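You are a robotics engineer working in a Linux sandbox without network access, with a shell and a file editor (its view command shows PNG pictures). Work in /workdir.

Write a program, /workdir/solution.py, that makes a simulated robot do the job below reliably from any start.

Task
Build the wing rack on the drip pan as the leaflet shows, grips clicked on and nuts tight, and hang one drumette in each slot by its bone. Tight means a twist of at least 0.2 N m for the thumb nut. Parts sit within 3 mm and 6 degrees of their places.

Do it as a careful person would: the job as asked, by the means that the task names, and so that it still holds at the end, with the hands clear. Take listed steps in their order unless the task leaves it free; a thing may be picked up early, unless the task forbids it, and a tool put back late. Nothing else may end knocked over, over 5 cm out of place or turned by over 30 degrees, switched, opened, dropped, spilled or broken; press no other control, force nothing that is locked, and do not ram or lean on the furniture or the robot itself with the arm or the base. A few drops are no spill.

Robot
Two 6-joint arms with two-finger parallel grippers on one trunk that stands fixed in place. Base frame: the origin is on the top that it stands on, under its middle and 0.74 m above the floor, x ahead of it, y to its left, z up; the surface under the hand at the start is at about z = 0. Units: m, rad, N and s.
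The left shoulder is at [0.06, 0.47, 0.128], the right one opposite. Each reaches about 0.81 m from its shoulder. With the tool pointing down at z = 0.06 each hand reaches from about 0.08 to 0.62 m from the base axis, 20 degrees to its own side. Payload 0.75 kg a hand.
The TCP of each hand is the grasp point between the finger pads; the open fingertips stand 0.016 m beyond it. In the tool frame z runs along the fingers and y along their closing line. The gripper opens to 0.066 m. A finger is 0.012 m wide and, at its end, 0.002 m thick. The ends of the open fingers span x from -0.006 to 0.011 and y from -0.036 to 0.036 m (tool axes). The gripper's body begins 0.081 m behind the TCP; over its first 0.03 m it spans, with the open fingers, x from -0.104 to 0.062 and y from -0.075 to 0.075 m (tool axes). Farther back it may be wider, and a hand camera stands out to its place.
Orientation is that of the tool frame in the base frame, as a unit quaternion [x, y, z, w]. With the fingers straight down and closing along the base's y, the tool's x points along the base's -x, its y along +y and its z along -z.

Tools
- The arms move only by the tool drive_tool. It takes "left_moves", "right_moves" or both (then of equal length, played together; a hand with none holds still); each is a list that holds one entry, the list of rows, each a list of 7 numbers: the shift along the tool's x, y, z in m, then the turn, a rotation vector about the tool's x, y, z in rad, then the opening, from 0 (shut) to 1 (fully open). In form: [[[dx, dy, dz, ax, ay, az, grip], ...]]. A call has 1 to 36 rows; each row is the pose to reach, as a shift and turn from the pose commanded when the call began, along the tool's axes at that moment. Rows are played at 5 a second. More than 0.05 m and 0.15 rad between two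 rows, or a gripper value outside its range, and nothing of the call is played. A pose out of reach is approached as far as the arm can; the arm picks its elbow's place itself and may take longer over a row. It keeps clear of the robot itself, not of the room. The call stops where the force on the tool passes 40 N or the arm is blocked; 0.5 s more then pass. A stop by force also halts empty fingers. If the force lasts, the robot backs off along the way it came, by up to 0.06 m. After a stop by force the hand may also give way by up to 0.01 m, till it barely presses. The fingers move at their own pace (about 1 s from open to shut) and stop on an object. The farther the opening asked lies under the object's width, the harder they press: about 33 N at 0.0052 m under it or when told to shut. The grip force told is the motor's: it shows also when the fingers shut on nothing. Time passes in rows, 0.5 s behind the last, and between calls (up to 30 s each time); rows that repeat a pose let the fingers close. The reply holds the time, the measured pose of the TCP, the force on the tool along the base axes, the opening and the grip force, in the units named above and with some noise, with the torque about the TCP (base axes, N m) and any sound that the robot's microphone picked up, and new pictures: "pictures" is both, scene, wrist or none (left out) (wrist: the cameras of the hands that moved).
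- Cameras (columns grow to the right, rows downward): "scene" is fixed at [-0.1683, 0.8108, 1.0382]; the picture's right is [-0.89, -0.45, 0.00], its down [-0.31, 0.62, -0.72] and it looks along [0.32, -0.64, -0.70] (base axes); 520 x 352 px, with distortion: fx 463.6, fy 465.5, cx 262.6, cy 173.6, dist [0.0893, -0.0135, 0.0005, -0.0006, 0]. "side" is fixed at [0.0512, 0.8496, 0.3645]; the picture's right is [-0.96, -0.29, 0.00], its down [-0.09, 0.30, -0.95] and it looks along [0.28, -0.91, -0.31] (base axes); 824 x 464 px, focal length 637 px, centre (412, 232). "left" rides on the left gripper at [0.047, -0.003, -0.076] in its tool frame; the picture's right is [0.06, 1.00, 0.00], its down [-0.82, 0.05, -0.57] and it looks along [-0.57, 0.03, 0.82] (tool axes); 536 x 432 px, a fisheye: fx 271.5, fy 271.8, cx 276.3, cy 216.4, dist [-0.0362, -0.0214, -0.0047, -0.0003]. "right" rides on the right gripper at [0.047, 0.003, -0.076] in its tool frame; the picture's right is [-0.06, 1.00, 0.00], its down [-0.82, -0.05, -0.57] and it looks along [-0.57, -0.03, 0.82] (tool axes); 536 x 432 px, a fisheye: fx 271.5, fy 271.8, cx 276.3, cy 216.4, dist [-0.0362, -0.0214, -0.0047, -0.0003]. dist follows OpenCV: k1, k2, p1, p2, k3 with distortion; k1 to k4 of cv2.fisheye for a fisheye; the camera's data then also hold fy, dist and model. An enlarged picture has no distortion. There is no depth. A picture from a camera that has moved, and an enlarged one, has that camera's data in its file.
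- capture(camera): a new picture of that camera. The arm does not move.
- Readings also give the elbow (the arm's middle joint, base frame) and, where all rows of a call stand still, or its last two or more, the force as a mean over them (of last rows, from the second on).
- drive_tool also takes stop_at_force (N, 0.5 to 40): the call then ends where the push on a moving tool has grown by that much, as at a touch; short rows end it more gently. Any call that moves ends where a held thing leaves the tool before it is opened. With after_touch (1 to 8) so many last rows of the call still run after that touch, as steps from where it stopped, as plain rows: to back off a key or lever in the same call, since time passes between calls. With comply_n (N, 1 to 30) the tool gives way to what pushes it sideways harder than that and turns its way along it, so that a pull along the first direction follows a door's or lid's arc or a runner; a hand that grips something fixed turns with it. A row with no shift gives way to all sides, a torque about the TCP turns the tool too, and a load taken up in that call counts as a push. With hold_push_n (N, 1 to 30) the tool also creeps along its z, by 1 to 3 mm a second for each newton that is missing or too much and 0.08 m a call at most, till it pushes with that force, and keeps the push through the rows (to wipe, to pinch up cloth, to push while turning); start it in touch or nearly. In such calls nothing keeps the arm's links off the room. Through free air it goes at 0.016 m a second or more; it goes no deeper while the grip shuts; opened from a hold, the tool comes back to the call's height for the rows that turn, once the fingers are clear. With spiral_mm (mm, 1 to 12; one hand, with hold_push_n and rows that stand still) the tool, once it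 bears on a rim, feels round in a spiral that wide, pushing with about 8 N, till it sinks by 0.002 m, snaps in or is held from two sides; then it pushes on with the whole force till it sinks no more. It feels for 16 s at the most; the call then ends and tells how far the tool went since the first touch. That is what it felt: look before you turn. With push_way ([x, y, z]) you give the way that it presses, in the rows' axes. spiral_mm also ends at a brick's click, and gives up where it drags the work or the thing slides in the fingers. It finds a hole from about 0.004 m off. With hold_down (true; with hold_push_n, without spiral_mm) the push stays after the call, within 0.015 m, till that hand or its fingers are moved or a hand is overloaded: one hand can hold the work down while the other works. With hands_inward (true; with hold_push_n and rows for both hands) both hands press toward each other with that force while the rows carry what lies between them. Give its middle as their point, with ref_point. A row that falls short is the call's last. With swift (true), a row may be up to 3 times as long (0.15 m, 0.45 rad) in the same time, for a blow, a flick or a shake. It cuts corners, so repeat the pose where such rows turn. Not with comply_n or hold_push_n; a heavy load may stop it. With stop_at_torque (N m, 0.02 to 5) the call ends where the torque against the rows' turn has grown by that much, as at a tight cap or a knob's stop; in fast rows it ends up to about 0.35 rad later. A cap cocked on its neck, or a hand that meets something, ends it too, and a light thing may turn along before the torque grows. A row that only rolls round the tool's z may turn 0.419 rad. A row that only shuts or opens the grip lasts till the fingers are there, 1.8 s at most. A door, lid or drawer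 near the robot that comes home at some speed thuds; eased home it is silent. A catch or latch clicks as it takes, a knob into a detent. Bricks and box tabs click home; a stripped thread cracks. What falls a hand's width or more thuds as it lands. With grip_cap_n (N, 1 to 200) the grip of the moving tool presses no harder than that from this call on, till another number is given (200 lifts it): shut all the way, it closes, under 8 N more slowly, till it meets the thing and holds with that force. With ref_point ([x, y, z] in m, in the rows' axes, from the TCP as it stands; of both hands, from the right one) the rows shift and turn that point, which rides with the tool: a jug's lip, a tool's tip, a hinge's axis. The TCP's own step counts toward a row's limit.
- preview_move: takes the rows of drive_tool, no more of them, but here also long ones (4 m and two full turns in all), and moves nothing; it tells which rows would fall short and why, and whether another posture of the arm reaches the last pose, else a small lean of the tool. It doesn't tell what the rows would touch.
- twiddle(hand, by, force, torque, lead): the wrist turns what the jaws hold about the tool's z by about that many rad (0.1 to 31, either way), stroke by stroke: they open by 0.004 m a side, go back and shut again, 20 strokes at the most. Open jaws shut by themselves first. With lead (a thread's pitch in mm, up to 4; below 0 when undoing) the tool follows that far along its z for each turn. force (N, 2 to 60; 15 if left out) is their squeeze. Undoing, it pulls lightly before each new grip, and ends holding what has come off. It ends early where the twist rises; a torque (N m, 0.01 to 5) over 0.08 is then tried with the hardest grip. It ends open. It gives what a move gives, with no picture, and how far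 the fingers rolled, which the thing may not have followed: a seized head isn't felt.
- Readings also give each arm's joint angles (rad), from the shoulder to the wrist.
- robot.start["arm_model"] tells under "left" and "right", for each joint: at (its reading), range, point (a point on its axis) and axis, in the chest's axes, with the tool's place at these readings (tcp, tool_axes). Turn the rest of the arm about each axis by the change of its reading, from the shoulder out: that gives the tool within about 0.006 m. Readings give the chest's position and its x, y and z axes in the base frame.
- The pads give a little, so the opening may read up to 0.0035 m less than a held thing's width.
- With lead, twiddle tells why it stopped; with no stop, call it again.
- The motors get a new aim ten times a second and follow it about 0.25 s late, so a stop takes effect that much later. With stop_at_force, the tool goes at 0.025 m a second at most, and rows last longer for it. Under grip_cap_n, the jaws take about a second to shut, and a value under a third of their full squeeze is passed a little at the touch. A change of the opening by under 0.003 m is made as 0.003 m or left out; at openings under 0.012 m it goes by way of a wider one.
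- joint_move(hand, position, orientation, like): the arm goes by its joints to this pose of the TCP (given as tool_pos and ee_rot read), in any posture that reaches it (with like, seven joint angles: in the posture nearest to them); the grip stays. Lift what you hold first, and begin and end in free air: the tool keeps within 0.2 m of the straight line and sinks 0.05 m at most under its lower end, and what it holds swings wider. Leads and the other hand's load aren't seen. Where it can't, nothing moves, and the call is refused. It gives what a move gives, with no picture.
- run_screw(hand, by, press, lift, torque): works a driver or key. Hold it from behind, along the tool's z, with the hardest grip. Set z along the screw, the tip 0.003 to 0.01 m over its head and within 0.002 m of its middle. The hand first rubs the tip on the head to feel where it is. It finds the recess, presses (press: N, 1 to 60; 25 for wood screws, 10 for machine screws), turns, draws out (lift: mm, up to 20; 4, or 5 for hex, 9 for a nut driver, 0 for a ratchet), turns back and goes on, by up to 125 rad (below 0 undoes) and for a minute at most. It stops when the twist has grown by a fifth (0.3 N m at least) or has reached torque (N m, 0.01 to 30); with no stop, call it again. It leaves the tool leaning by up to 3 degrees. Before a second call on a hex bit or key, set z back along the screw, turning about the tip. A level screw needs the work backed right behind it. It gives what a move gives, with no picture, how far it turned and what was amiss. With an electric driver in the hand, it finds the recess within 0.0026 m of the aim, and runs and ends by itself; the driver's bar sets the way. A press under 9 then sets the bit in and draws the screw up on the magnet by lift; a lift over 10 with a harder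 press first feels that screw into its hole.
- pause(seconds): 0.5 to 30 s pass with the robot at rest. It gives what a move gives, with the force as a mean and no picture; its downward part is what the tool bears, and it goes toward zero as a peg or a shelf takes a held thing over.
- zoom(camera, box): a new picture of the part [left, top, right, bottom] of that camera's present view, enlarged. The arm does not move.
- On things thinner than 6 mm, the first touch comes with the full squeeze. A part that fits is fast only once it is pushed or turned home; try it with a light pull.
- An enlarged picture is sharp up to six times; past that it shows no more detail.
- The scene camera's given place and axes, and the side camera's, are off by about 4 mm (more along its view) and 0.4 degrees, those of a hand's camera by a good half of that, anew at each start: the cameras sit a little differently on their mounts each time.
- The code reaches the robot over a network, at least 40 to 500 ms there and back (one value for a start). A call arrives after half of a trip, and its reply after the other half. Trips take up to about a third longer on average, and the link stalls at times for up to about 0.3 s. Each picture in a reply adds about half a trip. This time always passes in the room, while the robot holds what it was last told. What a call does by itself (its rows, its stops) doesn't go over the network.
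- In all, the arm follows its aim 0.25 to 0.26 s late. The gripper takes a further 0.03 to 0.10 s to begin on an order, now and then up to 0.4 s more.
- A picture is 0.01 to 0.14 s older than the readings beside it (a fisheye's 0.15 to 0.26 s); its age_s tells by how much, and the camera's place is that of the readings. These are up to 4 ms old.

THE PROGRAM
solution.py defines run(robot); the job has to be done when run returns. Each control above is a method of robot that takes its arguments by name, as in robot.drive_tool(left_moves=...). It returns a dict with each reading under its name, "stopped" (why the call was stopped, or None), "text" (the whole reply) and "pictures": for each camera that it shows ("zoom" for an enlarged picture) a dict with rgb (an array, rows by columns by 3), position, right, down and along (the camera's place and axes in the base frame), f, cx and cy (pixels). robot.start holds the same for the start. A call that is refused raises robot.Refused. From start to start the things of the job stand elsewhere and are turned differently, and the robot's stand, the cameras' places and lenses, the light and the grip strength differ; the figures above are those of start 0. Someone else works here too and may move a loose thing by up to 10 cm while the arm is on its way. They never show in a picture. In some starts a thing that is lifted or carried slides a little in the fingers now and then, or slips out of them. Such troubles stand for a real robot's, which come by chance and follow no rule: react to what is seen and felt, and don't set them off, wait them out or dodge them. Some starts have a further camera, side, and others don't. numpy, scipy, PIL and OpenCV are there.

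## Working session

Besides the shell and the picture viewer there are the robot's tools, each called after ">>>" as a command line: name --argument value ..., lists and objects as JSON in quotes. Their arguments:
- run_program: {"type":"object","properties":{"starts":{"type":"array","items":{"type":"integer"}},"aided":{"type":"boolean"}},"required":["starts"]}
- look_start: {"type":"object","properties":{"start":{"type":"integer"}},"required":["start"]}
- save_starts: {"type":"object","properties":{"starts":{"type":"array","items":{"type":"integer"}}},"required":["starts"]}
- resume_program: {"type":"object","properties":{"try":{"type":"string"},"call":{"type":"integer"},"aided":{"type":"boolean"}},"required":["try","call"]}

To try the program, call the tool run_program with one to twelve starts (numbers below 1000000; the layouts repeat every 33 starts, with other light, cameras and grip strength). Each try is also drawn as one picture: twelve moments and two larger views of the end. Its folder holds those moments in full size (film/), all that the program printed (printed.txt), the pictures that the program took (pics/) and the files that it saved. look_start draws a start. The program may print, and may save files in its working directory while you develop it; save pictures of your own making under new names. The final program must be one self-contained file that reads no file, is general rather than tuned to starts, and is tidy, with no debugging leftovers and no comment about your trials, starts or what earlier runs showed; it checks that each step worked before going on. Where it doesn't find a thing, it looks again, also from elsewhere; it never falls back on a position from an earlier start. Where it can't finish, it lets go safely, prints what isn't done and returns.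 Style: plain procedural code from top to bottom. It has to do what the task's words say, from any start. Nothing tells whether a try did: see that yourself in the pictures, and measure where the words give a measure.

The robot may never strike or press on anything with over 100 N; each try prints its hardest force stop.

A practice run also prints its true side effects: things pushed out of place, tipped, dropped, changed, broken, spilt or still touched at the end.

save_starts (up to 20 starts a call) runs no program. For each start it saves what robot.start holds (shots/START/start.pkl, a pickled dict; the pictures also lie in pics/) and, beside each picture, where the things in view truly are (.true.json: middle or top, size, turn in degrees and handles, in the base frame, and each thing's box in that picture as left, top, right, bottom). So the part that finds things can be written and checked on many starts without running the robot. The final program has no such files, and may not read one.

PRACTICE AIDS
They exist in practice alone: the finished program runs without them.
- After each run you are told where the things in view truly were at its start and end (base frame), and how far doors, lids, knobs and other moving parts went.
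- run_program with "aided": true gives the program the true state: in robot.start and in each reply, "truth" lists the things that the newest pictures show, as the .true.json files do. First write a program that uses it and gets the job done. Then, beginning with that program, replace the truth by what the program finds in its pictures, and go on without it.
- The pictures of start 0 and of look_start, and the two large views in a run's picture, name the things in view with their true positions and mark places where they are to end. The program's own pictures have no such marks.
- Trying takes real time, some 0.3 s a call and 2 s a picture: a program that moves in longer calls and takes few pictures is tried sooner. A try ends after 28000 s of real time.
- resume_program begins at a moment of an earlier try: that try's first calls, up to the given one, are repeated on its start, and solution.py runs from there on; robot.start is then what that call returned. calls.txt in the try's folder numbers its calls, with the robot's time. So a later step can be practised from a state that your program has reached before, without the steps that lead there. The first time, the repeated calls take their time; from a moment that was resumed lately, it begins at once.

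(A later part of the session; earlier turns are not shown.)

```bash
cd /workdir; cat src/10_base.py src/20_shapes.py
```

```text
from functools import lru_cache
from itertools import product

import cv2
import numpy as np
from scipy.spatial import ConvexHull
from scipy.spatial.transform import Rotation

MM = 0.001
DEG = np.pi / 180
UP = np.array([0.0, 0.0, 1.0])
HANDS = ("left", "right")
ALL_ROUND = range(0, 360, 30)
PAD = np.array([0.0, 0.0, 0.006])   # the point in the tool frame about which a held thing may pivot
RANDOM = np.random.default_rng(0)

LINK = {}     # the robot and its latest readings
ARM = {}      # per hand: joint model, calibration, what it was told last
BELIEF = {}   # all estimated poses and offsets, with their joint covariance
THINGS = []   # the estimates that stand for things on the table
FIXTURES = []  # (pose, shape) of what never moves


# ---------------------------------------------------------------- geometry

def unit(v):
    v = np.asarray(v, float)
    return v / (np.linalg.norm(v, axis=-1, keepdims=True) + 1e-12)


def norm(v):
    return float(np.linalg.norm(v))


def skew(v):
    return np.array([[0, -v[2], v[1]], [v[2], 0, -v[0]], [-v[1], v[0], 0.0]])


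def turn(vector):
    return cv2.Rodrigues(np.asarray(vector, float))[0]


def turn_vector(rot):
    return Rotation.from_matrix(rot).as_rotvec()


def spin(angle):
    return turn([0, 0, angle])


def wrap(angle, period=2 * np.pi):
    return (angle + period / 2) % period - period / 2


def ramp(value, zero, one):
    return np.clip((value - zero) / (one - zero), 0, 1)


def bearing(v):
    return float(np.arctan2(v[1], v[0]))


def flat(v):
    return np.array([v[0], v[1], 0.0])


def turn_onto(a, b):
    """The rotation vector of the shortest turn from direction a to direction b."""
    axis = np.cross(a, b)
    return unit(axis) * np.arctan2(norm(axis), np.dot(a, b))


def orthonormal(rot):
    u, _, vt = np.linalg.svd(rot)
    return u @ vt


def compose(a, b):
    return a[0] + a[1] @ b[0], a[1] @ b[1]


def inverse(a):
    return -a[1].T @ a[0], a[1].T


def turned_by(pose, yaw):
    return pose[0], pose[1] @ spin(yaw)


def raised(pose, height):
    return pose[0] + height * UP, pose[1]


def tilt_of(rot):
    return float(np.arccos(np.clip(rot[2, 2], -1, 1)))


def tilted(toward, tilt):
    return spin(toward) @ turn([0, tilt, 0])


def pointing_down(yaw, pitch=0.0):
    """Tool axes. At yaw 0 the camera side faces -x; a positive pitch swings the fingers away from it."""
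    return spin(yaw) @ np.diag([-1.0, 1.0, -1.0]) @ turn([0, -pitch, 0])


def yaw_and_lean(rot):
    lean = turn_onto(-UP, rot[:, 2])
    return bearing(-(turn(-lean) @ rot)[:, 0]), lean


# ---------------------------------------------------------------- kinematics

JOINTS = [0, 1, 3, 4, 5, 6]
WRIST_TO_TCP = 0.2
UPPER_ARM, FOREARM, WRIST_REACH = 0.306, 0.3, 0.599
ELBOW_ROOM = 0.07   # how far outward of its shoulder an elbow may swing: a wall may stand there


def forward(hand, q):
    """Tool position and axes, and each joint's axis and a point on it."""
    model = ARM[hand]["model"]
    rot, shift, axes, points = np.eye(3), np.zeros(3), [], []
    for axis, point, change in zip(model["axis"], model["point"], q - model["at"]):
        axes.append(rot @ axis)
        points.append(rot @ point + shift)
        step = turn(axis * change)
        shift = shift + rot @ (point - step @ point)
        rot = rot @ step
    return rot @ model["tcp"] + shift, rot @ model["rot"], np.array(axes), np.array(points)


def jacobian(axes, points, about):
    return np.vstack([np.cross(axes, about - points).T, axes.T])


def solve_joints(hand, pose, q):
    for _ in range(40):
        pos, rot, axes, points = forward(hand, q)
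        error = np.r_[pose[0] - pos, turn_vector(pose[1] @ rot.T)]
        if np.abs(error).max() < 2e-6:
            break
        jac = jacobian(axes, points, pos)
        step = np.linalg.solve(jac.T @ jac + 1e-6 * np.eye(6), jac.T @ error)
        q = q + step * min(1.0, 0.3 / (np.abs(step).max() + 1e-12))
    return q


def read_pose(hand):
    reading = LINK["reading"]
    return np.array(reading[hand + "_tool_pos"]), Rotation.from_quat(reading[hand + "_ee_rot"]).as_matrix()


def read_joints(hand):
    return solve_joints(hand, read_pose(hand), np.array(LINK["reading"][hand + "_joint angles"])[JOINTS])


def opening(hand):
    return LINK["reading"][hand + "_grip_width"]


def tool_pose(hand):
    """Where the tool truly is, by the readings and the calibration."""
    return forward(hand, read_joints(hand) + ARM[hand]["offsets"]["value"])[:2]


def other(hand):
    return HANDS[hand == "left"]


def side_of(hand):
    return 1 if hand == "left" else -1


def shoulder(hand):
    return ARM[hand]["model"]["point"][1]


def wrist_of(hand, pose):
    return pose[0] - WRIST_TO_TCP * pose[1][:, 2] - shoulder(hand)


def reach_limits(hand, wrist):
    """The least and greatest level distance from the shoulder for a wrist at this height and bearing."""
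    back = min(ELBOW_ROOM / max(-side_of(hand) * unit(flat(wrist))[1], 1e-6), 0.16)
    least = np.sqrt(max(FOREARM ** 2 - (wrist[2] - np.sqrt(UPPER_ARM ** 2 - back ** 2)) ** 2, 0)) - back
    return max(least, 0.125), np.sqrt(max(WRIST_REACH ** 2 - wrist[2] ** 2, 0.02))


def spare_reach(hand, pose):
    wrist = wrist_of(hand, pose)
    least, greatest = reach_limits(hand, wrist)
    return min(norm(wrist[:2]) - least, greatest - norm(wrist[:2]))


def within_reach(hand, pose):
    """The pose, shifted toward or away from the shoulder if the arm needs that."""
    wrist = wrist_of(hand, pose)
    return pose[0] - flat(wrist) + np.clip(norm(wrist[:2]), *reach_limits(hand, wrist)) * unit(flat(wrist)), pose[1]


def roll_of(hand, pose):
    """About how far the wrist has to roll for this pose."""
    return wrap(yaw_and_lean(pose[1])[0] - bearing(wrist_of(hand, pose)))


def bend_of(hand, pose):
    """The angle between forearm and tool at this pose."""
    wrist = wrist_of(hand, pose)
    span = norm(wrist)
    slope = np.arcsin(wrist[2] / span) - np.arccos(min((FOREARM ** 2 + span ** 2 - UPPER_ARM ** 2) / (2 * FOREARM * span), 1))
    return np.arccos(np.clip((np.cos(slope) * unit(flat(wrist)) + np.sin(slope) * UP) @ pose[1][:, 2], -1, 1))


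def can_reach(hand, pose):
    return spare_reach(hand, pose) >= 0 and abs(roll_of(hand, pose)) < 160 * DEG and 20 * DEG < bend_of(hand, pose) < 121 * DEG


# ---------------------------------------------------------------- cameras

def camera_pose(picture):
    axes = np.column_stack([picture["right"], picture["down"], picture["along"]])
    return np.array(picture["position"], float), orthonormal(axes)


def to_pixels(lens, points):
    """Points in the camera's axes to pixels."""
    x, y, z = points[..., 0], points[..., 1], points[..., 2]
    if lens.get("model") == "fisheye":
        radius = np.hypot(x, y) + 1e-9
        angle = np.minimum(np.arctan2(radius, z), 1.35)
        k, square = lens["dist"], angle * angle
        scale = angle * (1 + square * (k[0] + square * (k[1] + square * (k[2] + square * k[3])))) / radius
    else:
        scale = 1 / np.maximum(z, 1e-4)
    return np.stack([lens["f"] * x * scale + lens["cx"], lens.get("fy", lens["f"]) * y * scale + lens["cy"]], -1)


def to_rays(lens, pixels):
    pixels = np.asarray(pixels, float)
    a = (pixels[..., 0] - lens["cx"]) / lens["f"]
    b = (pixels[..., 1] - lens["cy"]) / lens.get("fy", lens["f"])
    if lens.get("model") != "fisheye":
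        return unit(np.stack([a, b, np.ones_like(a)], -1))
    bent, k = np.hypot(a, b) + 1e-9, lens["dist"]
    angle = bent
    for _ in range(10):
        square = np.minimum(angle, 1.35) ** 2
        angle = bent / (1 + square * (k[0] + square * (k[1] + square * (k[2] + square * k[3]))))
    return np.stack([a / bent * np.sin(angle), b / bent * np.sin(angle), np.cos(angle)], -1)


# ---------------------------------------------------------------- what is believed

def new_estimate(sigma, **fields):
    size, count = len(BELIEF["cov"]), len(sigma)
    BELIEF["cov"] = np.pad(BELIEF["cov"], (0, count))
    estimate = dict(fields, index=np.arange(size, size + count))
    BELIEF["estimates"].append(estimate)
    forget(estimate, sigma)
    return estimate


def twists_of(pos, rot):
    """How small changes of a pose, given along the axes rot, move things in the base frame."""
    return np.block([[rot, skew(pos) @ rot], [np.zeros((3, 3)), rot]])


def forget(estimate, sigma, pivot=(0, 0, 0)):
    """Cut an estimate loose from all others and give it this uncertainty, its turns being about the pivot."""
    index, cov, root = estimate["index"], BELIEF["cov"], twists_of(pivot, np.eye(3)) * sigma
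    cov[index, :] = cov[:, index] = 0
    cov[np.ix_(index, index)] = root @ root.T


def loosen(estimate, sigma):
    index = estimate["index"]
    BELIEF["cov"][index, index] += np.square(sigma)


def nudged(value, step):
    if isinstance(value, tuple):
        return value[0] + step[:3], turn(step[3:]) @ value[1]
    return value + step


def spread(xy, z=0.2, yaw=0.0, lean=0.1):
    """Standard deviations of a pose, given in mm and degrees."""
    x, y = np.broadcast_to(xy, 2)
    return np.array([x * MM, y * MM, z * MM, lean * DEG, lean * DEG, max(yaw, 0.01) * DEG])


def new_thing(name, shape):
    THINGS.append(new_estimate(spread(1), name=name, shape=shape, value=None, hand=None, seat=None, plan=None,
                               tried=[], home=None, width=0.0, inspected=False, lost=False, clicked=False, pushed=False))


def named(name):
    return [thing for thing in THINGS if thing["name"] == name]


def set_thing(thing, pose, sigma, hand=None):
    """Say where a thing is: in the base frame or, with hand, in that tool's frame."""
    thing["value"], thing["hand"] = (np.array(pose[0], float), pose[1]), hand
    forget(thing, sigma, PAD - pose[0] if hand else flat(pose[1] @ thing["shape"]["middle"]))


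def pose_of(thing):
    return compose(tool_pose(thing["hand"]), thing["value"]) if thing["hand"] else thing["value"]


def spot_on(thing, x=0.0, y=0.0, z=0.0):
    pos, rot = pose_of(thing)
    return pos + rot @ [x, y, z]


def middle_of(thing):
    return spot_on(thing, *thing["shape"]["middle"])


def heading(thing):
    return bearing(pose_of(thing)[1][:, 0])
# ---------------------------------------------------------------- shapes of the parts
# A shape is a table of edge points and a list of convex solids. Sizes are written in mm.
# Each edge point lies between two faces, its side and its cap; its cue tells how the colour
# changes from the cap outward.

POINT, ALONG, SIDE, CAP, CUE = (slice(k, k + 3) for k in range(0, 15, 3))
RADIUS, KIND, FINE = 15, 16, 17
SHARP, SMOOTH, MARKED = 0, 1, 2   # cue only as an outline; shows only as an outline; cue from any side
ANY, DARKER, BRIGHTER = (0, 0, 0), (-0.4, -0.4, -0.2), (0.4, 0.4, 0.2)
WARMER, GREENER, LESS_RED = (1.6, 0, -1.0), (0, 0.8, 0.2), (-1.0, 1.0, 0)


def edge_points(points, side, cap, cue=ANY, radius=0.0, kind=SHARP, fine=False):
    side, cap = (unit(np.broadcast_to(normal, np.shape(points))) for normal in (side, cap))
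    rest = np.tile([*cue, radius * MM, kind, fine], (len(points), 1))
    return np.hstack([(points - radius * (side + cap)) * MM, unit(np.cross(cap, side)), side, cap, rest])


def line(a, b, side, cap, step, **style):
    a, b = np.array(a, float), np.array(b, float)
    count = max(1, round(norm(b - a) / step))
    return edge_points(a + (np.arange(count)[:, None] + 0.5) / count * (b - a), side, cap, **style)


def outward_and_up(pair, outward):
    return pair[0] * outward + pair[1] * UP


def loop(corners, z, step, side=(1, 0), cap=(0, 1), closed=True, **style):
    """A level polygon, counterclockwise; side and cap are given as (outward, upward)."""
    corners = np.c_[corners, np.full(len(corners), z)]
    pairs = list(zip(corners, np.roll(corners, -1, 0)))[:None if closed else -1]
    return np.vstack([line(a, b, *(outward_and_up(face, unit(np.cross(b - a, UP))) for face in (side, cap)),
                           step, **style) for a, b in pairs])


def circle(r, z, count, side=(1, 0), cap=(0, 1), **style):
    angles = (np.arange(count) + 0.5) / count * 2 * np.pi
    outward = np.c_[np.cos(angles), np.sin(angles), np.zeros(count)]
    return edge_points(r * outward + z * UP, outward_and_up(side, outward), outward_and_up(cap, outward), **style)


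def rectangle(x, y, corner=0.0):
    signs = ((1, -1), (1, 1), (-1, 1), (-1, -1))
    arcs = np.linspace(-np.pi / 2, 0, 5 if corner else 1)
    return [(sx * (x - corner) + corner * np.cos(a + k * np.pi / 2), sy * (y - corner) + corner * np.sin(a + k * np.pi / 2))
            for k, (sx, sy) in enumerate(signs) for a in arcs]


def prism(corners, *heights):
    return np.array([(x, y, z) for x, y in corners for z in heights], float)


def lathe(profile, count=32):
    angles = np.arange(count) / count * 2 * np.pi
    return np.array([(r * np.cos(a), r * np.sin(a), z) for r, z in profile for a in angles])


def body_edges(points, step, sharp=True, **style):
    """The edges of the convex body round these points."""
    hull, rows = ConvexHull(points), []
    for face, others in enumerate(hull.neighbors):
        for other in others[others > face]:
            side, cap = hull.equations[face, :3], hull.equations[other, :3]
            if side @ cap < 0.99999:
                a, b = points[np.intersect1d(hull.simplices[face], hull.simplices[other])]
                rows.append(line(a, b, side, cap, step, kind=SHARP if sharp and side @ cap < 0.5 else SMOOTH, **style))
    return np.vstack(rows)


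def shifted(edges, shift=(0, 0, 0), angle=0.0):
    edges = edges.copy()
    edges[:, :12] = (edges[:, :12].reshape(-1, 4, 3) @ spin(angle).T).reshape(-1, 12)
    edges[:, POINT] += np.array(shift) * MM
    return edges


def both_ends(edges):
    edges = np.vstack(edges)
    return np.vstack([edges, shifted(edges, angle=np.pi)])


def make_shape(edges, bodies=()):
    """bulk holds a few points all over the shape, for judging clearances; corners its outermost ones."""
    edges = np.vstack(edges)
    bodies = [np.array(body) * MM for body in bodies]
    solids = [np.unique(ConvexHull(body).equations.round(7), axis=0) for body in bodies]
    balls = [(body.mean(0), np.linalg.norm(body - body.mean(0), axis=1).max() + MM) for body in bodies]
    points = np.vstack(bodies + [edges[:, POINT]])
    bulk = points[np.unique((points / (5 * MM)).round(), axis=0, return_index=True)[1]]
    return dict(edges=edges, solids=solids, balls=balls, bulk=bulk, size=np.linalg.norm(bulk, axis=1).max(),
                corners=points[ConvexHull(points).vertices], middle=bulk[:, 2].mean() * UP)


def lowest_of(pose, shape):
    return pose[0][2] + (shape["corners"] @ pose[1][2]).min()


def resting(shape, rot, point):
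    """The pose in which a shape, turned so, rests on this point's level with its middle over it."""
    return point - flat(rot @ shape["middle"]) - lowest_of((np.zeros(3), rot), shape) * UP, rot


def square(half):
    return rectangle(half, half)


def box(x, y, z):
    return np.array([(a, b, c) for a in x for b in y for c in z], float)


SOCKET_X, SOCKET_TOP, RIB_Y, RIB_TOP, TAB_TOP, RING_TOP, PAN_FLOOR = 136.0, 38.0, 98.0, 26.5, 15.6, 12.3, 4.0
GRIP_HEIGHT, CUP_HEIGHT, SHOULDER, STUD_TOP, NUT_HEIGHT = 18.0, 28.0, 106.0, 124.0, 17.0
PLATE_TOP, HANDLE_TOP, SLOT_PITCH, SLOT_END, SLOT_SEAT, PLATE_EDGE = 4.0, 20.0, 42.0, 24.0, 29.7, 51.0
KNOB_FOOT, KNOB_TOP, KNUCKLE = 67.5, 84.0, 68.3   # a drumette hangs on the plate at the height of its KNUCKLE
PLATE_FOOT, RACK_TOP = PAN_FLOOR + SHOULDER, PAN_FLOOR + SHOULDER + PLATE_TOP
INWARD, SLOPE_IN, UNDERSIDE = (-1, 0), (-1, 1), (0, -1)


def pan_shape():
    hole = dict(cue=DARKER, kind=MARKED, fine=True)
    socket = np.vstack([loop(square(12.45), SOCKET_TOP, 3), loop(square(9.86), SOCKET_TOP, 3, SLOPE_IN, fine=True),
                        loop(square(8.3), SOCKET_TOP - 2.4, 3, INWARD, SLOPE_IN, **hole)])
    tab = loop([(36, 88), (36, 108), (-36, 108), (-36, 88)], TAB_TOP, 4, closed=False, cue=WARMER, radius=0.5, kind=SMOOTH)
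    rib = np.vstack([loop(rectangle(24, 1), RIB_TOP, 4, (1, 1), fine=True),
                     loop(rectangle(24, 2), RIB_TOP - 1.5, 4, (1, 0), (1, 1), **hole)])
    edges = [loop(rectangle(154.6, 84.5, 14), 19.7, 6, cue=WARMER, radius=1, kind=SMOOTH),
             both_ends([shifted(socket, (SOCKET_X, 0, 0)), tab, shifted(rib, (0, RIB_Y, 0))]),
             circle(28.1, RING_TOP, 40, cue=DARKER, kind=MARKED), circle(25, RING_TOP, 40, SLOPE_IN, fine=True),
             circle(23.5, RING_TOP - 1.5, 40, INWARD, SLOPE_IN, **hole)]
    bodies = [prism(square(12.45), 0, SOCKET_TOP - 3) + (SOCKET_X, 0, 0), box((-35, 35), (84, 107), (12, TAB_TOP - 0.5))]
    return make_shape(edges, [body * (side, side, 1) for body in bodies for side in (1, -1)])


def grip_shape():
    body, cap, seam, rounded = rectangle(31, 9), rectangle(33, 9, 3.3), 10.5, dict(radius=3.1, kind=SMOOTH)
    corners = [line((x, y, 0), (x, y, seam), (x, 0, 0), (0, y, 0), 2, cue=LESS_RED) for x, y in body]
    return make_shape([loop(cap, GRIP_HEIGHT, 2, cue=LESS_RED, **rounded), loop(cap, seam, 2, cap=UNDERSIDE, **rounded),
                       loop(body, seam, 2), loop(body, 0, 2, cap=UNDERSIDE, cue=LESS_RED), *corners],
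                      [prism(rectangle(32, 8), seam + 1, GRIP_HEIGHT - 1), prism(body, 0, seam)])


def flanks(body, step, **style):
    """The outline of a round body's side."""
    edges = body_edges(body, step, **style)
    return edges[edges[:, KIND] == SMOOTH]


def cup_shape():
    wall = lathe([(22.5, 0), (22.5, CUP_HEIGHT)], 48)
    return make_shape([circle(22.5, CUP_HEIGHT, 60), circle(19.55, CUP_HEIGHT, 60, INWARD),
                       circle(22.5, 0, 60, cap=UNDERSIDE), flanks(wall, 3)], [wall])


def post_shape():
    shaft, stud = prism(square(8), 0, SHOULDER), lathe([(3, SHOULDER + 1), (3, STUD_TOP - 1), (2.1, STUD_TOP)], 16)
    corner = line([8, 8, 2], [8, 8, SHOULDER - 2], [1, 0, 0], [0, 1, 0], 3, radius=0.3, kind=SMOOTH)
    return make_shape([loop(square(8), SHOULDER, 1.5), loop(square(8), 0, 1.5, cap=UNDERSIDE),
                       body_edges(stud, 1.5, sharp=False), circle(2.1, STUD_TOP, 16, (1, 1), fine=True)]
                      + [shifted(corner, angle=k * np.pi / 2) for k in range(4)], [shaft, stud])


def nut_shape():
    head, collar = lathe([(13.1, 5.5), (13.1, NUT_HEIGHT)], 24), lathe([(7, 0), (7, 5.5)], 16)
    hole = dict(cue=DARKER, kind=MARKED, fine=True)
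    return make_shape([circle(13.1, NUT_HEIGHT, 48, cue=BRIGHTER), circle(13.1, 5.5, 48, cap=UNDERSIDE, cue=BRIGHTER),
                       flanks(head, 2, cue=BRIGHTER), circle(7, 0, 24, cap=UNDERSIDE), flanks(collar, 2),
                       circle(3.1, NUT_HEIGHT, 20, INWARD, **hole), circle(3.4, 0, 20, INWARD, UNDERSIDE, **hole)],
                      [head, collar])


def plate_shape():
    end, edge, mouth = 149, PLATE_EDGE, PLATE_EDGE - 7
    corners, teeth = [(end, SLOT_END), (end, mouth), (end - 5, edge)], [end]
    for x in (2.5 - np.arange(6)) * SLOT_PITCH:
        corners += [(x + 10.9, edge), (x + 5.9, mouth), (x + 5.9, SLOT_END),
                    (x - 5.9, SLOT_END), (x - 5.9, mouth), (x - 10.9, edge)]
        teeth += [x + 5.9, x - 5.9]
    corners += [(5 - end, edge), (-end, mouth), (-end, -SLOT_END)]
    hole = shifted(circle(4, PLATE_TOP, 20, INWARD, cue=DARKER, kind=MARKED), (SOCKET_X, 0, 0))
    bodies = [prism(rectangle(59.3, 2.4), 0, HANDLE_TOP), prism(rectangle(end, SLOT_END), 0, PLATE_TOP - 1)]
    bodies += [box(pair, (2 - edge, edge - 2), (0, PLATE_TOP - 1)) for pair in np.reshape(teeth + [-end], (-1, 2))]
    return make_shape([both_ends([loop(corners, PLATE_TOP, 4, closed=False), hole]),
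                       loop(rectangle(59.3, 2.4), HANDLE_TOP, 3.3)], bodies)


def drumette_shape(yaw=None):
    """Meat and knuckle are oval, their long axis at this yaw; without one, round."""
    def oval(rings, count):
        sizes = [((a + b) / 2, (a + b) / 2, z) if yaw is None else (a, b, z) for a, b, z in rings]
        return np.vstack([lathe([(1, 1)], count) * size for size in sizes]) @ spin(yaw or 0).T

    meat = oval([(10, 9.5, 0), (15.1, 13.7, 4.2), (17.2, 16, 10), (18.1, 16.8, 20), (16.1, 14.4, 31.5), (11.7, 11, 40.6), (6, 5.6, 48)], 20)
    knob = oval([(4.5, 4.5, KNOB_FOOT), (8.2, 8.3, 69.3), (9, 8.4, 71.3), (10, 8.2, 75), (9.4, 7.7, 80), (6.7, 5.5, 83.2), (2.5, 2, KNOB_TOP)], 24)
    neck = lathe([(4.7, 48), (4.3, KNOB_FOOT)], 16)
    return make_shape([body_edges(meat, 5, sharp=False, cue=GREENER), body_edges(neck, 2.5, sharp=False),
                       body_edges(knob, 1.5, sharp=False)], [meat, neck, knob])


def leaflet_shape():
    """The leaflet on its stand: its outline, its darkest drawing, and the walls behind and beside it."""
    face = np.vstack([loop(rectangle(152.5, 211), 0, 12, cue=DARKER),
                      shifted(loop(rectangle(27.5, 49.5, 4), 0, 4, cue=BRIGHTER, kind=MARKED), (-107, -98.5, 0))])
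    face = shifted(face, (152.5, 0, 0))
    face[:, :12] = (face[:, :12].reshape(-1, 4, 3) @ turn([0, -60 * DEG, 0]).T).reshape(-1, 12)
    stand = np.array([(x, y, z) for x, z in ((0, -3), (153, 262), (200, 262), (200, -3)) for y in (-211, 211)], float)
    return make_shape([shifted(face, (0, 0, 3))], [stand, box((200, 300), (-800, 800), (0, 700)), box((-700, 300), (-790, -690), (0, 700))])


def plain_shape(*bodies):
    """Something that only stands in the way."""
    return make_shape([body_edges(body, 12) for body in bodies], bodies)


@lru_cache(maxsize=None)
def fingers_shape(width):
    """Both fingers in the tool frame, at an opening in whole mm."""
    sections = ((16, (-2.1, 8), 1.5), (-38, (-19, 19), 25), (-60, (-27, 24), 32), (-81, (-22, 26), 36))
    finger = np.vstack([box(xs, (0, thickness), [z]) for z, xs, thickness in sections])
    knuckle = box((0, 26), (5, 30), (-46, -81))
    return plain_shape(*((body + (0, width / 2, 0)) * (1, side, 1) for body in (finger, knuckle) for side in (1, -1)))


HAND_BODY = plain_shape(box((-32, 26), (-76, 76), (-74, -110)), box((-105, -25), (-25, 25), (-90, -150)),
                        box((20, 63), (-9, 9), (-65, -98)), lathe([(30, -110), (46, -140), (46, -230)], 8))
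SHAPES = dict(pan=pan_shape(), grip=grip_shape(), cup=cup_shape(), post=post_shape(), plate=plate_shape(),
              nut=nut_shape(), drumette=drumette_shape(), leaflet=leaflet_shape(),
              board=plain_shape(box((-234, 66), (-54, 54), (-8, 0)), *(prism(square(13), 0, 20) + (x, 0, 0) for x in (-44, 44))),
              rest=plain_shape(box((-150, 150), (-54, 54), (-20, -12)), *(box((x, x + 12), (-44, 44), (-12, -1)) for x in (-90, 78))),
              tray=make_shape([loop(rectangle(107, 68, 15), 11, 5)], [prism(rectangle(109, 70, 15), 0, 4)]))
OVAL_DRUMETTES = [drumette_shape(yaw * DEG) for yaw in range(0, 180, 30)]
PAN_BULK = plain_shape(box((-155, 155), (-85, 85), (0, 20)), box((-36, 36), (-108, 108), (12, 33)))
```

```bash
cd /workdir; cat src/40_motion.py src/45_setup.py
```

```text
# ---------------------------------------------------------------- moving an arm
# Poses are true poses. Each is turned into the command that makes the soft, sticky joints stop there.

STIFFNESS = np.array([43.0, 265, 227, 10, 37, 10.4])           # N m per rad
SAG = np.array([0, 3.0, 3.0, 15, 12, 0]) * 1e-3                # rad per N m of the arm's own weight
PLAY = np.array([3.2, 10.5, 6.5, 1.2, 1.2, 5.0]) * 1e-3         # rad lost to friction
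FULL_OPENING = 0.066


class Trouble(Exception):
    """A step did not work; it may be tried again."""


def lose(thing):
    """Mark a thing as one that has to be searched for. Returns the trouble to raise."""
    thing.update(lost=True, seat=None)
    return Trouble(f"a {thing['name']} is not where it was")


def call(control, **arguments):
    try:
        reply = getattr(LINK["robot"], control)(**arguments)
    except LINK["robot"].Refused as refusal:
        raise Trouble(f"{control} was refused: {refusal}") from refusal
    if "left_tool_pos" in reply:
        LINK["reading"] = reply
    for grip in named("grip"):
        grip["clicked"] |= bool(grip["hand"]) and "snap" in str(reply.get("heard"))
    return reply


def held_by(hand):
    return next((thing for thing in THINGS if thing["hand"] == hand), None)


def aim_of(hand):
    """The true pose that the hand was last sent to."""
    return forward(hand, ARM[hand]["joints"] + ARM[hand]["offsets"]["value"])[:2]


def slipped_out(hand):
    thing = held_by(hand)
    return thing is not None and opening(hand) < 0.5 * thing["width"]


def command_for(hand, push=None):
    """The pose to command for the wanted joint angles, pushing with this force."""
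    arm = ARM[hand]
    push = arm["push"] if push is None else push
    pos, rot, axes, points = forward(hand, arm["joints"] + arm["offsets"]["value"])
    wrist = pos - WRIST_TO_TCP * rot[:, 2]
    weights = ((1, 7.8, 0.3 * points[1] + 0.7 * points[2]), (2, 7.2, 0.37 * points[2] + 0.63 * wrist),
               (4, 7.0, wrist + 0.09 * rot[:, 2]))
    torque = sum(weight * jacobian(axes, points, at)[2] * (np.arange(6) <= last) for last, weight, at in weights)
    extra = SAG * torque + PLAY * arm["way"] + arm["bias"] + push @ jacobian(axes, points, pos)[:3] / STIFFNESS
    return forward(hand, arm["joints"] + extra)[:2]


def take_stock(hand):
    """After a call that ended on its own: go on from where the hand is."""
    arm = ARM[hand]
    arm.update(joints=read_joints(hand), command=read_pose(hand), way=np.zeros(6), bias=np.zeros(6),
               push=np.zeros(3), in_step=False)


def get_in_step(hand):
    """Give the command anew in the base frame, since rows only tell changes. The hand must be free."""
    if not ARM[hand]["in_step"]:
        pos, rot = command_for(hand)
        call("joint_move", hand=hand, position=pos.tolist(), orientation=Rotation.from_matrix(rot).as_quat().tolist())
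        ARM[hand].update(command=(pos, rot), in_step=True)


def play(hand, commands, **options):
    arm, rows, last = ARM[hand], [], ARM[hand]["command"]
    for pos, rot in commands:
        shift, twist = pos - last[0], turn_vector(rot @ last[1].T)
        count = int(max(norm(shift) / 0.049, norm(twist) / 0.148)) + 1
        rows += [nudged(last, np.r_[shift, twist] * (k + 1) / count) for k in range(count)]
        last = pos, rot
    for first in range(0, len(rows), 36):
        steps = [compose(inverse(arm["command"]), pose) for pose in rows[first:first + 36]]
        moves = [[*shift.tolist(), *turn_vector(twist).tolist(), arm["grip"]] for shift, twist in steps]
        reply = call("drive_tool", **{hand + "_moves": [moves]}, **options)
        arm["command"] = rows[first:first + 36][-1]
        if reply["stopped"]:
            take_stock(hand)
            raise Trouble(f"the {hand} hand was stopped: {reply['stopped']}")
    (pos, rot), aim = tool_pose(hand), aim_of(hand)
    if norm(pos - aim[0]) > 0.04 or norm(turn_vector(rot @ aim[1].T)) > 0.25:
        take_stock(hand)
        get_in_step(hand)
        raise Trouble(f"the {hand} hand did not get to where it was sent")
    if slipped_out(hand):
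        raise Trouble(f"the {held_by(hand)['name']} slipped out of the fingers")


def follow(hand, poses, rest=0):
    arm, commands = ARM[hand], []
    for pose in poses:
        joints = solve_joints(hand, pose, arm["joints"] + arm["offsets"]["value"]) - arm["offsets"]["value"]
        arm["way"] = np.clip(arm["way"] + (joints - arm["joints"]) / 0.002, -1, 1)
        arm["joints"] = joints
        commands.append(command_for(hand))
    play(hand, commands + commands[-1:] * rest)


def between(hand, start, end, step, ease=False):
    """Poses on the straight way, turning the way round that the wrist can."""
    (yaw, lean), (end_yaw, end_lean) = yaw_and_lean(start[1]), yaw_and_lean(end[1])
    swing = wrap((end_yaw - roll_of(hand, end)) - (yaw - roll_of(hand, start)))
    change = roll_of(hand, end) - roll_of(hand, start) + swing
    angle = np.hypot(change, norm(end_lean - lean))
    count = int(max(norm(end[0] - start[0]) / step, angle / min(0.14, 8 * step))) + 1
    shares = list(np.arange(1, count + 1) / count)
    if ease:
        shares[-1:] = 1 - np.array([0.45, 0.15, 0]) / count
    return [within_reach(hand, (start[0] + share * (end[0] - start[0]),
                                turn(lean + share * (end_lean - lean)) @ pointing_down(yaw + share * change)))
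            for share in shares]


def move(hand, pose, step=0.012, rest=0):
    follow(hand, between(hand, aim_of(hand), pose, step, ease=step > 0.005), rest)


def rise(hand, height, step=0.012):
    move(hand, raised(aim_of(hand), height), step)


def settle(hand, tolerance=1.2 * MM, height=3 * MM, tip=None, roll=0.009):
    """Correct until the tip (a point in the tool frame) is this near its aim.

    The heavy joints stick, so the last millimetres sideways are made up with the wrist.
    """
    arm, tip = ARM[hand], np.zeros(3) if tip is None else tip
    for attempt in range(8):
        joints = read_joints(hand)
        pos, rot, axes, points = forward(hand, joints + arm["offsets"]["value"])
        rates, error = jacobian(axes, points, pos + rot @ tip)[:3], arm["joints"] - joints
        miss = rates @ error
        stretch = jacobian(axes, points, pos - WRIST_TO_TCP * rot[:, 2])[:2, 1:3] @ error[1:3]
        heavy = abs(miss[2]) > height or norm(stretch) > 3 * MM
        step = error * [abs(error[0]) > 0.004, heavy, heavy, 0, 0, abs(error[5]) > roll]
        if abs(miss[2]) < height and norm(miss[:2]) < tolerance and (attempt > 2 or not step.any()):
            break
        arm["way"] = np.where(np.abs(step) > 0.002, np.sign(step), arm["way"])
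        step *= 0.8
        step[3:5] = np.linalg.lstsq(rates[:2, 3:5], (miss - rates @ step)[:2], rcond=0.05)[0]
        step[3:5] *= 0.6 + 0.4 * ramp(norm(step[3:5]), 0.005, 0.015)
        arm["bias"] = np.clip(arm["bias"] + step, -0.025, 0.025)
        play(hand, [command_for(hand)] * 2)
    return miss


def press(hand, force):
    """Build up a downward push from where the hand is aimed, or take it back."""
    start, end = ARM[hand]["push"], -force * UP
    ARM[hand]["push"], rows = end, int(norm(end - start) / 4) + 1
    if norm(end - start):
        play(hand, [command_for(hand, start + min(row / rows, 1) * (end - start)) for row in range(1, rows + 2)])


def set_grip(hand, width, **options):
    ARM[hand]["grip"] = float(np.clip(width / FULL_OPENING, 0, 1))
    play(hand, [ARM[hand]["command"]], **options)


def roll(hand, angle, width, step=0.41, **options):
    """Set the opening, then roll the tool about its own axis. Tells why it was stopped, if it was."""
    arm = ARM[hand]
    arm["grip"] = width / FULL_OPENING
    rows = [[0, 0, 0, 0, 0, float(part), arm["grip"]] for part in np.linspace(0, angle, int(abs(angle) / step) + 2)]
    stopped = call("drive_tool", **{hand + "_moves": [rows]}, **options)["stopped"]
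    sense = np.sign(arm["model"]["axis"][5] @ arm["model"]["rot"][:, 2])
    arm.update(joints=arm["joints"] + [0, 0, 0, 0, 0, sense * angle], command=turned_by(arm["command"], angle))
    if stopped:
        take_stock(hand)
    return stopped


# ---------------------------------------------------------------- keeping clear

def gap_to(points, shape):
    return min((points @ planes[:, :3].T + planes[:, 3]).max(1).min() for planes in shape["solids"])


def surroundings(hand, ignore=(), alone=False):
    """What this hand may run into, as (pose, shape)."""
    found = [(pose_of(thing), thing["shape"]) for thing in THINGS
             if thing["value"] is not None and thing["hand"] != hand and not any(thing is one for one in ignore)]
    return found + FIXTURES + [(tool_pose(other(hand)), shape) for shape in (HAND_BODY, fingers_shape(66)) if not alone]


def least_gap(parts, things, enough=0.03):
    """The least gap between two lists of (pose, shape)."""
    least = enough
    for (pos, rot), shape in parts:
        points = shape["bulk"] @ rot.T + pos
        low, high = points.min(0) - least, points.max(0) + least
        for (at, axes), solid in things:
            if norm(np.clip(at, low, high) - at) < solid["size"]:
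                near = solid["bulk"] @ axes.T + at
                if (near.min(0) < high).all() and (near.max(0) > low).all():
                    least = min(least, gap_to((near - pos) @ rot, shape), gap_to((points - at) @ axes, solid))
    return least


def clearance(pose, width, things, load=None, enough=0.03):
    """The least gap between the hand at this pose, with its load (pose in the hand, shape), and the things."""
    parts = [(pose, HAND_BODY), (pose, fingers_shape(round(width / MM)))]
    return least_gap(parts + ([(compose(pose, load[0]), load[1])] if load else []), things, enough)


def posture_cost(hand, pose, width, lift=0.0):
    """How awkward it is for the arm to stand here, over the bare table, and to rise by lift."""
    tips, body = lowest_of(pose, fingers_shape(round(width / MM))), lowest_of(pose, HAND_BODY)
    if tips < 0.001 or body < 0.008 or not can_reach(hand, pose) or not can_reach(hand, raised(pose, lift)):
        return np.inf
    spare = min(spare_reach(hand, pose), spare_reach(hand, raised(pose, lift)))
    return (3 * ramp(spare, 0.035, 0) ** 2 + (roll_of(hand, pose) / np.pi) ** 2 + (np.arccos(min(-pose[1][2, 2], 1)) / 0.65) ** 2
            + 2 * ramp(tips, 0.004, 0.001) + 2 * ramp(body, 0.025, 0.008))


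def backed_off(pose, distance):
    """The tool pose drawn up so far along the fingers' inner faces."""
    closing = pose[1][:, 1]
    return pose[0] + distance * unit(UP - closing[2] * closing), pose[1]


def crowding_cost(pose, width, things, lift=0.0):
    """How near the hand comes to these things when it stands here and when it rises by lift."""
    poses = pose, backed_off(pose, lift)
    body = least_gap([(one, HAND_BODY) for one in poses], things, 0.02)
    gap = least_gap([(one, fingers_shape(round(width / MM))) for one in poses], things, min(body, 0.006))
    return 4 * ramp(gap, 0.006, 0) ** 2 + 40 * ramp(gap, 0.0005, -0.005) + 4 * ramp(body, 0.02, 0) ** 2


def cheapest(options, further_cost, limit=24.0):
    """The option whose cost is least once the further cost, which is slow to reckon, is added. None if none will do."""
    best = None
    for option in sorted(options, key=lambda option: option["cost"]):
        cost = option["cost"] + further_cost(option) if option["cost"] < limit else limit
        if cost < limit:
            best, limit = dict(option, cost=cost), cost
    return best


def travel(hand, goal, rest=2):
    """Go to a pose in free air, as high over the things as need be."""
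    arm, thing = ARM[hand], held_by(hand)
    start, goal, things = aim_of(hand), within_reach(hand, goal), surroundings(hand)
    load, width = thing and (thing["value"], thing["shape"]), opening(hand)
    hang = start[0][2] - lowest_of(compose(start, load[0]), load[1]) if thing else 0
    lowest = max(hang, 0.02) + (0.11 if norm(flat(goal[0] - start[0])) > 0.08 else 0)
    step, routes = 0.025 if thing else 0.04, []
    ends = [clearance(pose, width, things, load) for pose in (start, goal)]
    for height in lowest + np.arange(0, 0.25, 0.03):
        over = [within_reach(hand, raised(pose, max(0, height - pose[0][2]))) for pose in (start, goal)]
        stops = [start] + [pose for pose, end in zip(over, (start, goal)) if pose[0][2] > end[0][2] + MM] + [goal]
        legs = list(zip(stops, stops[1:]))
        short = max(min(0.025, *(gap + 0.25 * norm(pose[0] - end[0]) for gap, end in zip(ends, (start, goal))))
                    - clearance(pose, width, things, load) for a, b in legs for pose in between(hand, a, b, 0.03))
        routes.append((short, height, legs))
        if short < 4 * MM:
            break
    legs = min(routes, key=lambda route: route[0] + 0.02 * route[1])[2]
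    arm["bias"] = np.zeros(6)
    follow(hand, [pose for a, b in legs for pose in between(hand, a, b, step, ease=True)], rest)
    get_in_step(hand)


def park(hand):
    """Rest the hand beside its own shoulder, out of the other's way."""
    place = np.array([0.3, 0.45 * side_of(hand), 0.27])
    if norm(aim_of(hand)[0] - place) > 0.05:
        travel(hand, (place, pointing_down(0)), rest=0)


# ---------------------------------------------------------------- taking pictures

def viewpoint(hand, point, yaw, distance, pitch, off):
    """The tool pose whose camera sees the point so far off the fingers' direction."""
    rot = pointing_down(yaw, pitch)
    camera = point - distance * rot @ [-np.sin(off), 0, np.cos(off)]
    return camera - rot @ ARM[hand]["mount"]["value"][0], rot


def wide_view(hand):
    return make_view(hand, call("capture", camera=hand)["pictures"][hand])


def close_view(hand, points, margin=12):
    """An enlarged picture of these points, or the whole one if they spread too far."""
    arm = ARM[hand]
    pos, rot = compose(tool_pose(hand), arm["mount"]["value"])
    pixels = to_pixels(arm["lens"], (np.array(points) - pos) @ rot)
    middle, half = (pixels.max(0) + pixels.min(0)) / 2, np.maximum(np.ptp(pixels, axis=0) / 2 + margin, 36)
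    corners = np.clip([middle - half, middle + half], 0, arm["size"])
    if half.max() > 150 or np.ptp(corners, axis=0).min() < 30:
        return wide_view(hand)
    return make_view(hand, call("zoom", camera=hand, box=corners.astype(int).ravel().tolist())["pictures"]["zoom"])
def set_up(robot):
    start = robot.start
    LINK.update(robot=robot, reading=start)
    BELIEF.update(cov=np.zeros((0, 0)), estimates=[])
    THINGS.clear()
    chest, level = np.array(start["chest position"]), np.eye(3)
    for hand in HANDS:
        given, picture = start["arm_model"][hand], start["pictures"][hand]
        model = dict(at=np.array(given["at"])[JOINTS], axis=unit(np.array(given["axis"])[JOINTS]),
                     point=np.array(given["point"])[JOINTS] + chest, tcp=np.array(given["tcp"]) + chest,
                     rot=orthonormal(np.array(given["tool_axes"]).T), range=np.array(given["range"])[JOINTS].T)
        mount = compose(inverse(read_pose(hand)), camera_pose(picture))
        ARM[hand] = dict(model=model, given_mount=mount, grip=1.0, table=[], size=picture["rgb"].shape[1::-1],
                         lens={key: picture[key] for key in ("f", "fy", "cx", "cy", "dist", "model")},
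                         offsets=new_estimate([0.02, 0.015, 0.02, 0.035, 0.04, 0.035], value=np.zeros(6)),
                         mount=new_estimate(spread(2.5, 2.5, 0.3, 0.3), value=mount))
        take_stock(hand)
    for name, count in dict(pan=1, leaflet=1, grip=2, cup=1, post=2, plate=1, nut=2, drumette=12).items():
        for _ in range(count):
            new_thing(name, SHAPES[name])
    pole = plain_shape(lathe([(50, 0), (50, 45), (24, 110)], 12), lathe([(24, 0), (24, 700)], 12))
    base = plain_shape(lathe([(110, 0), (110, 20), (65, 80), (65, 170)], 12))
    FIXTURES[:] = [((np.zeros(3), level), pole)] + [((flat(shoulder(hand)), level), base) for hand in HANDS]
```

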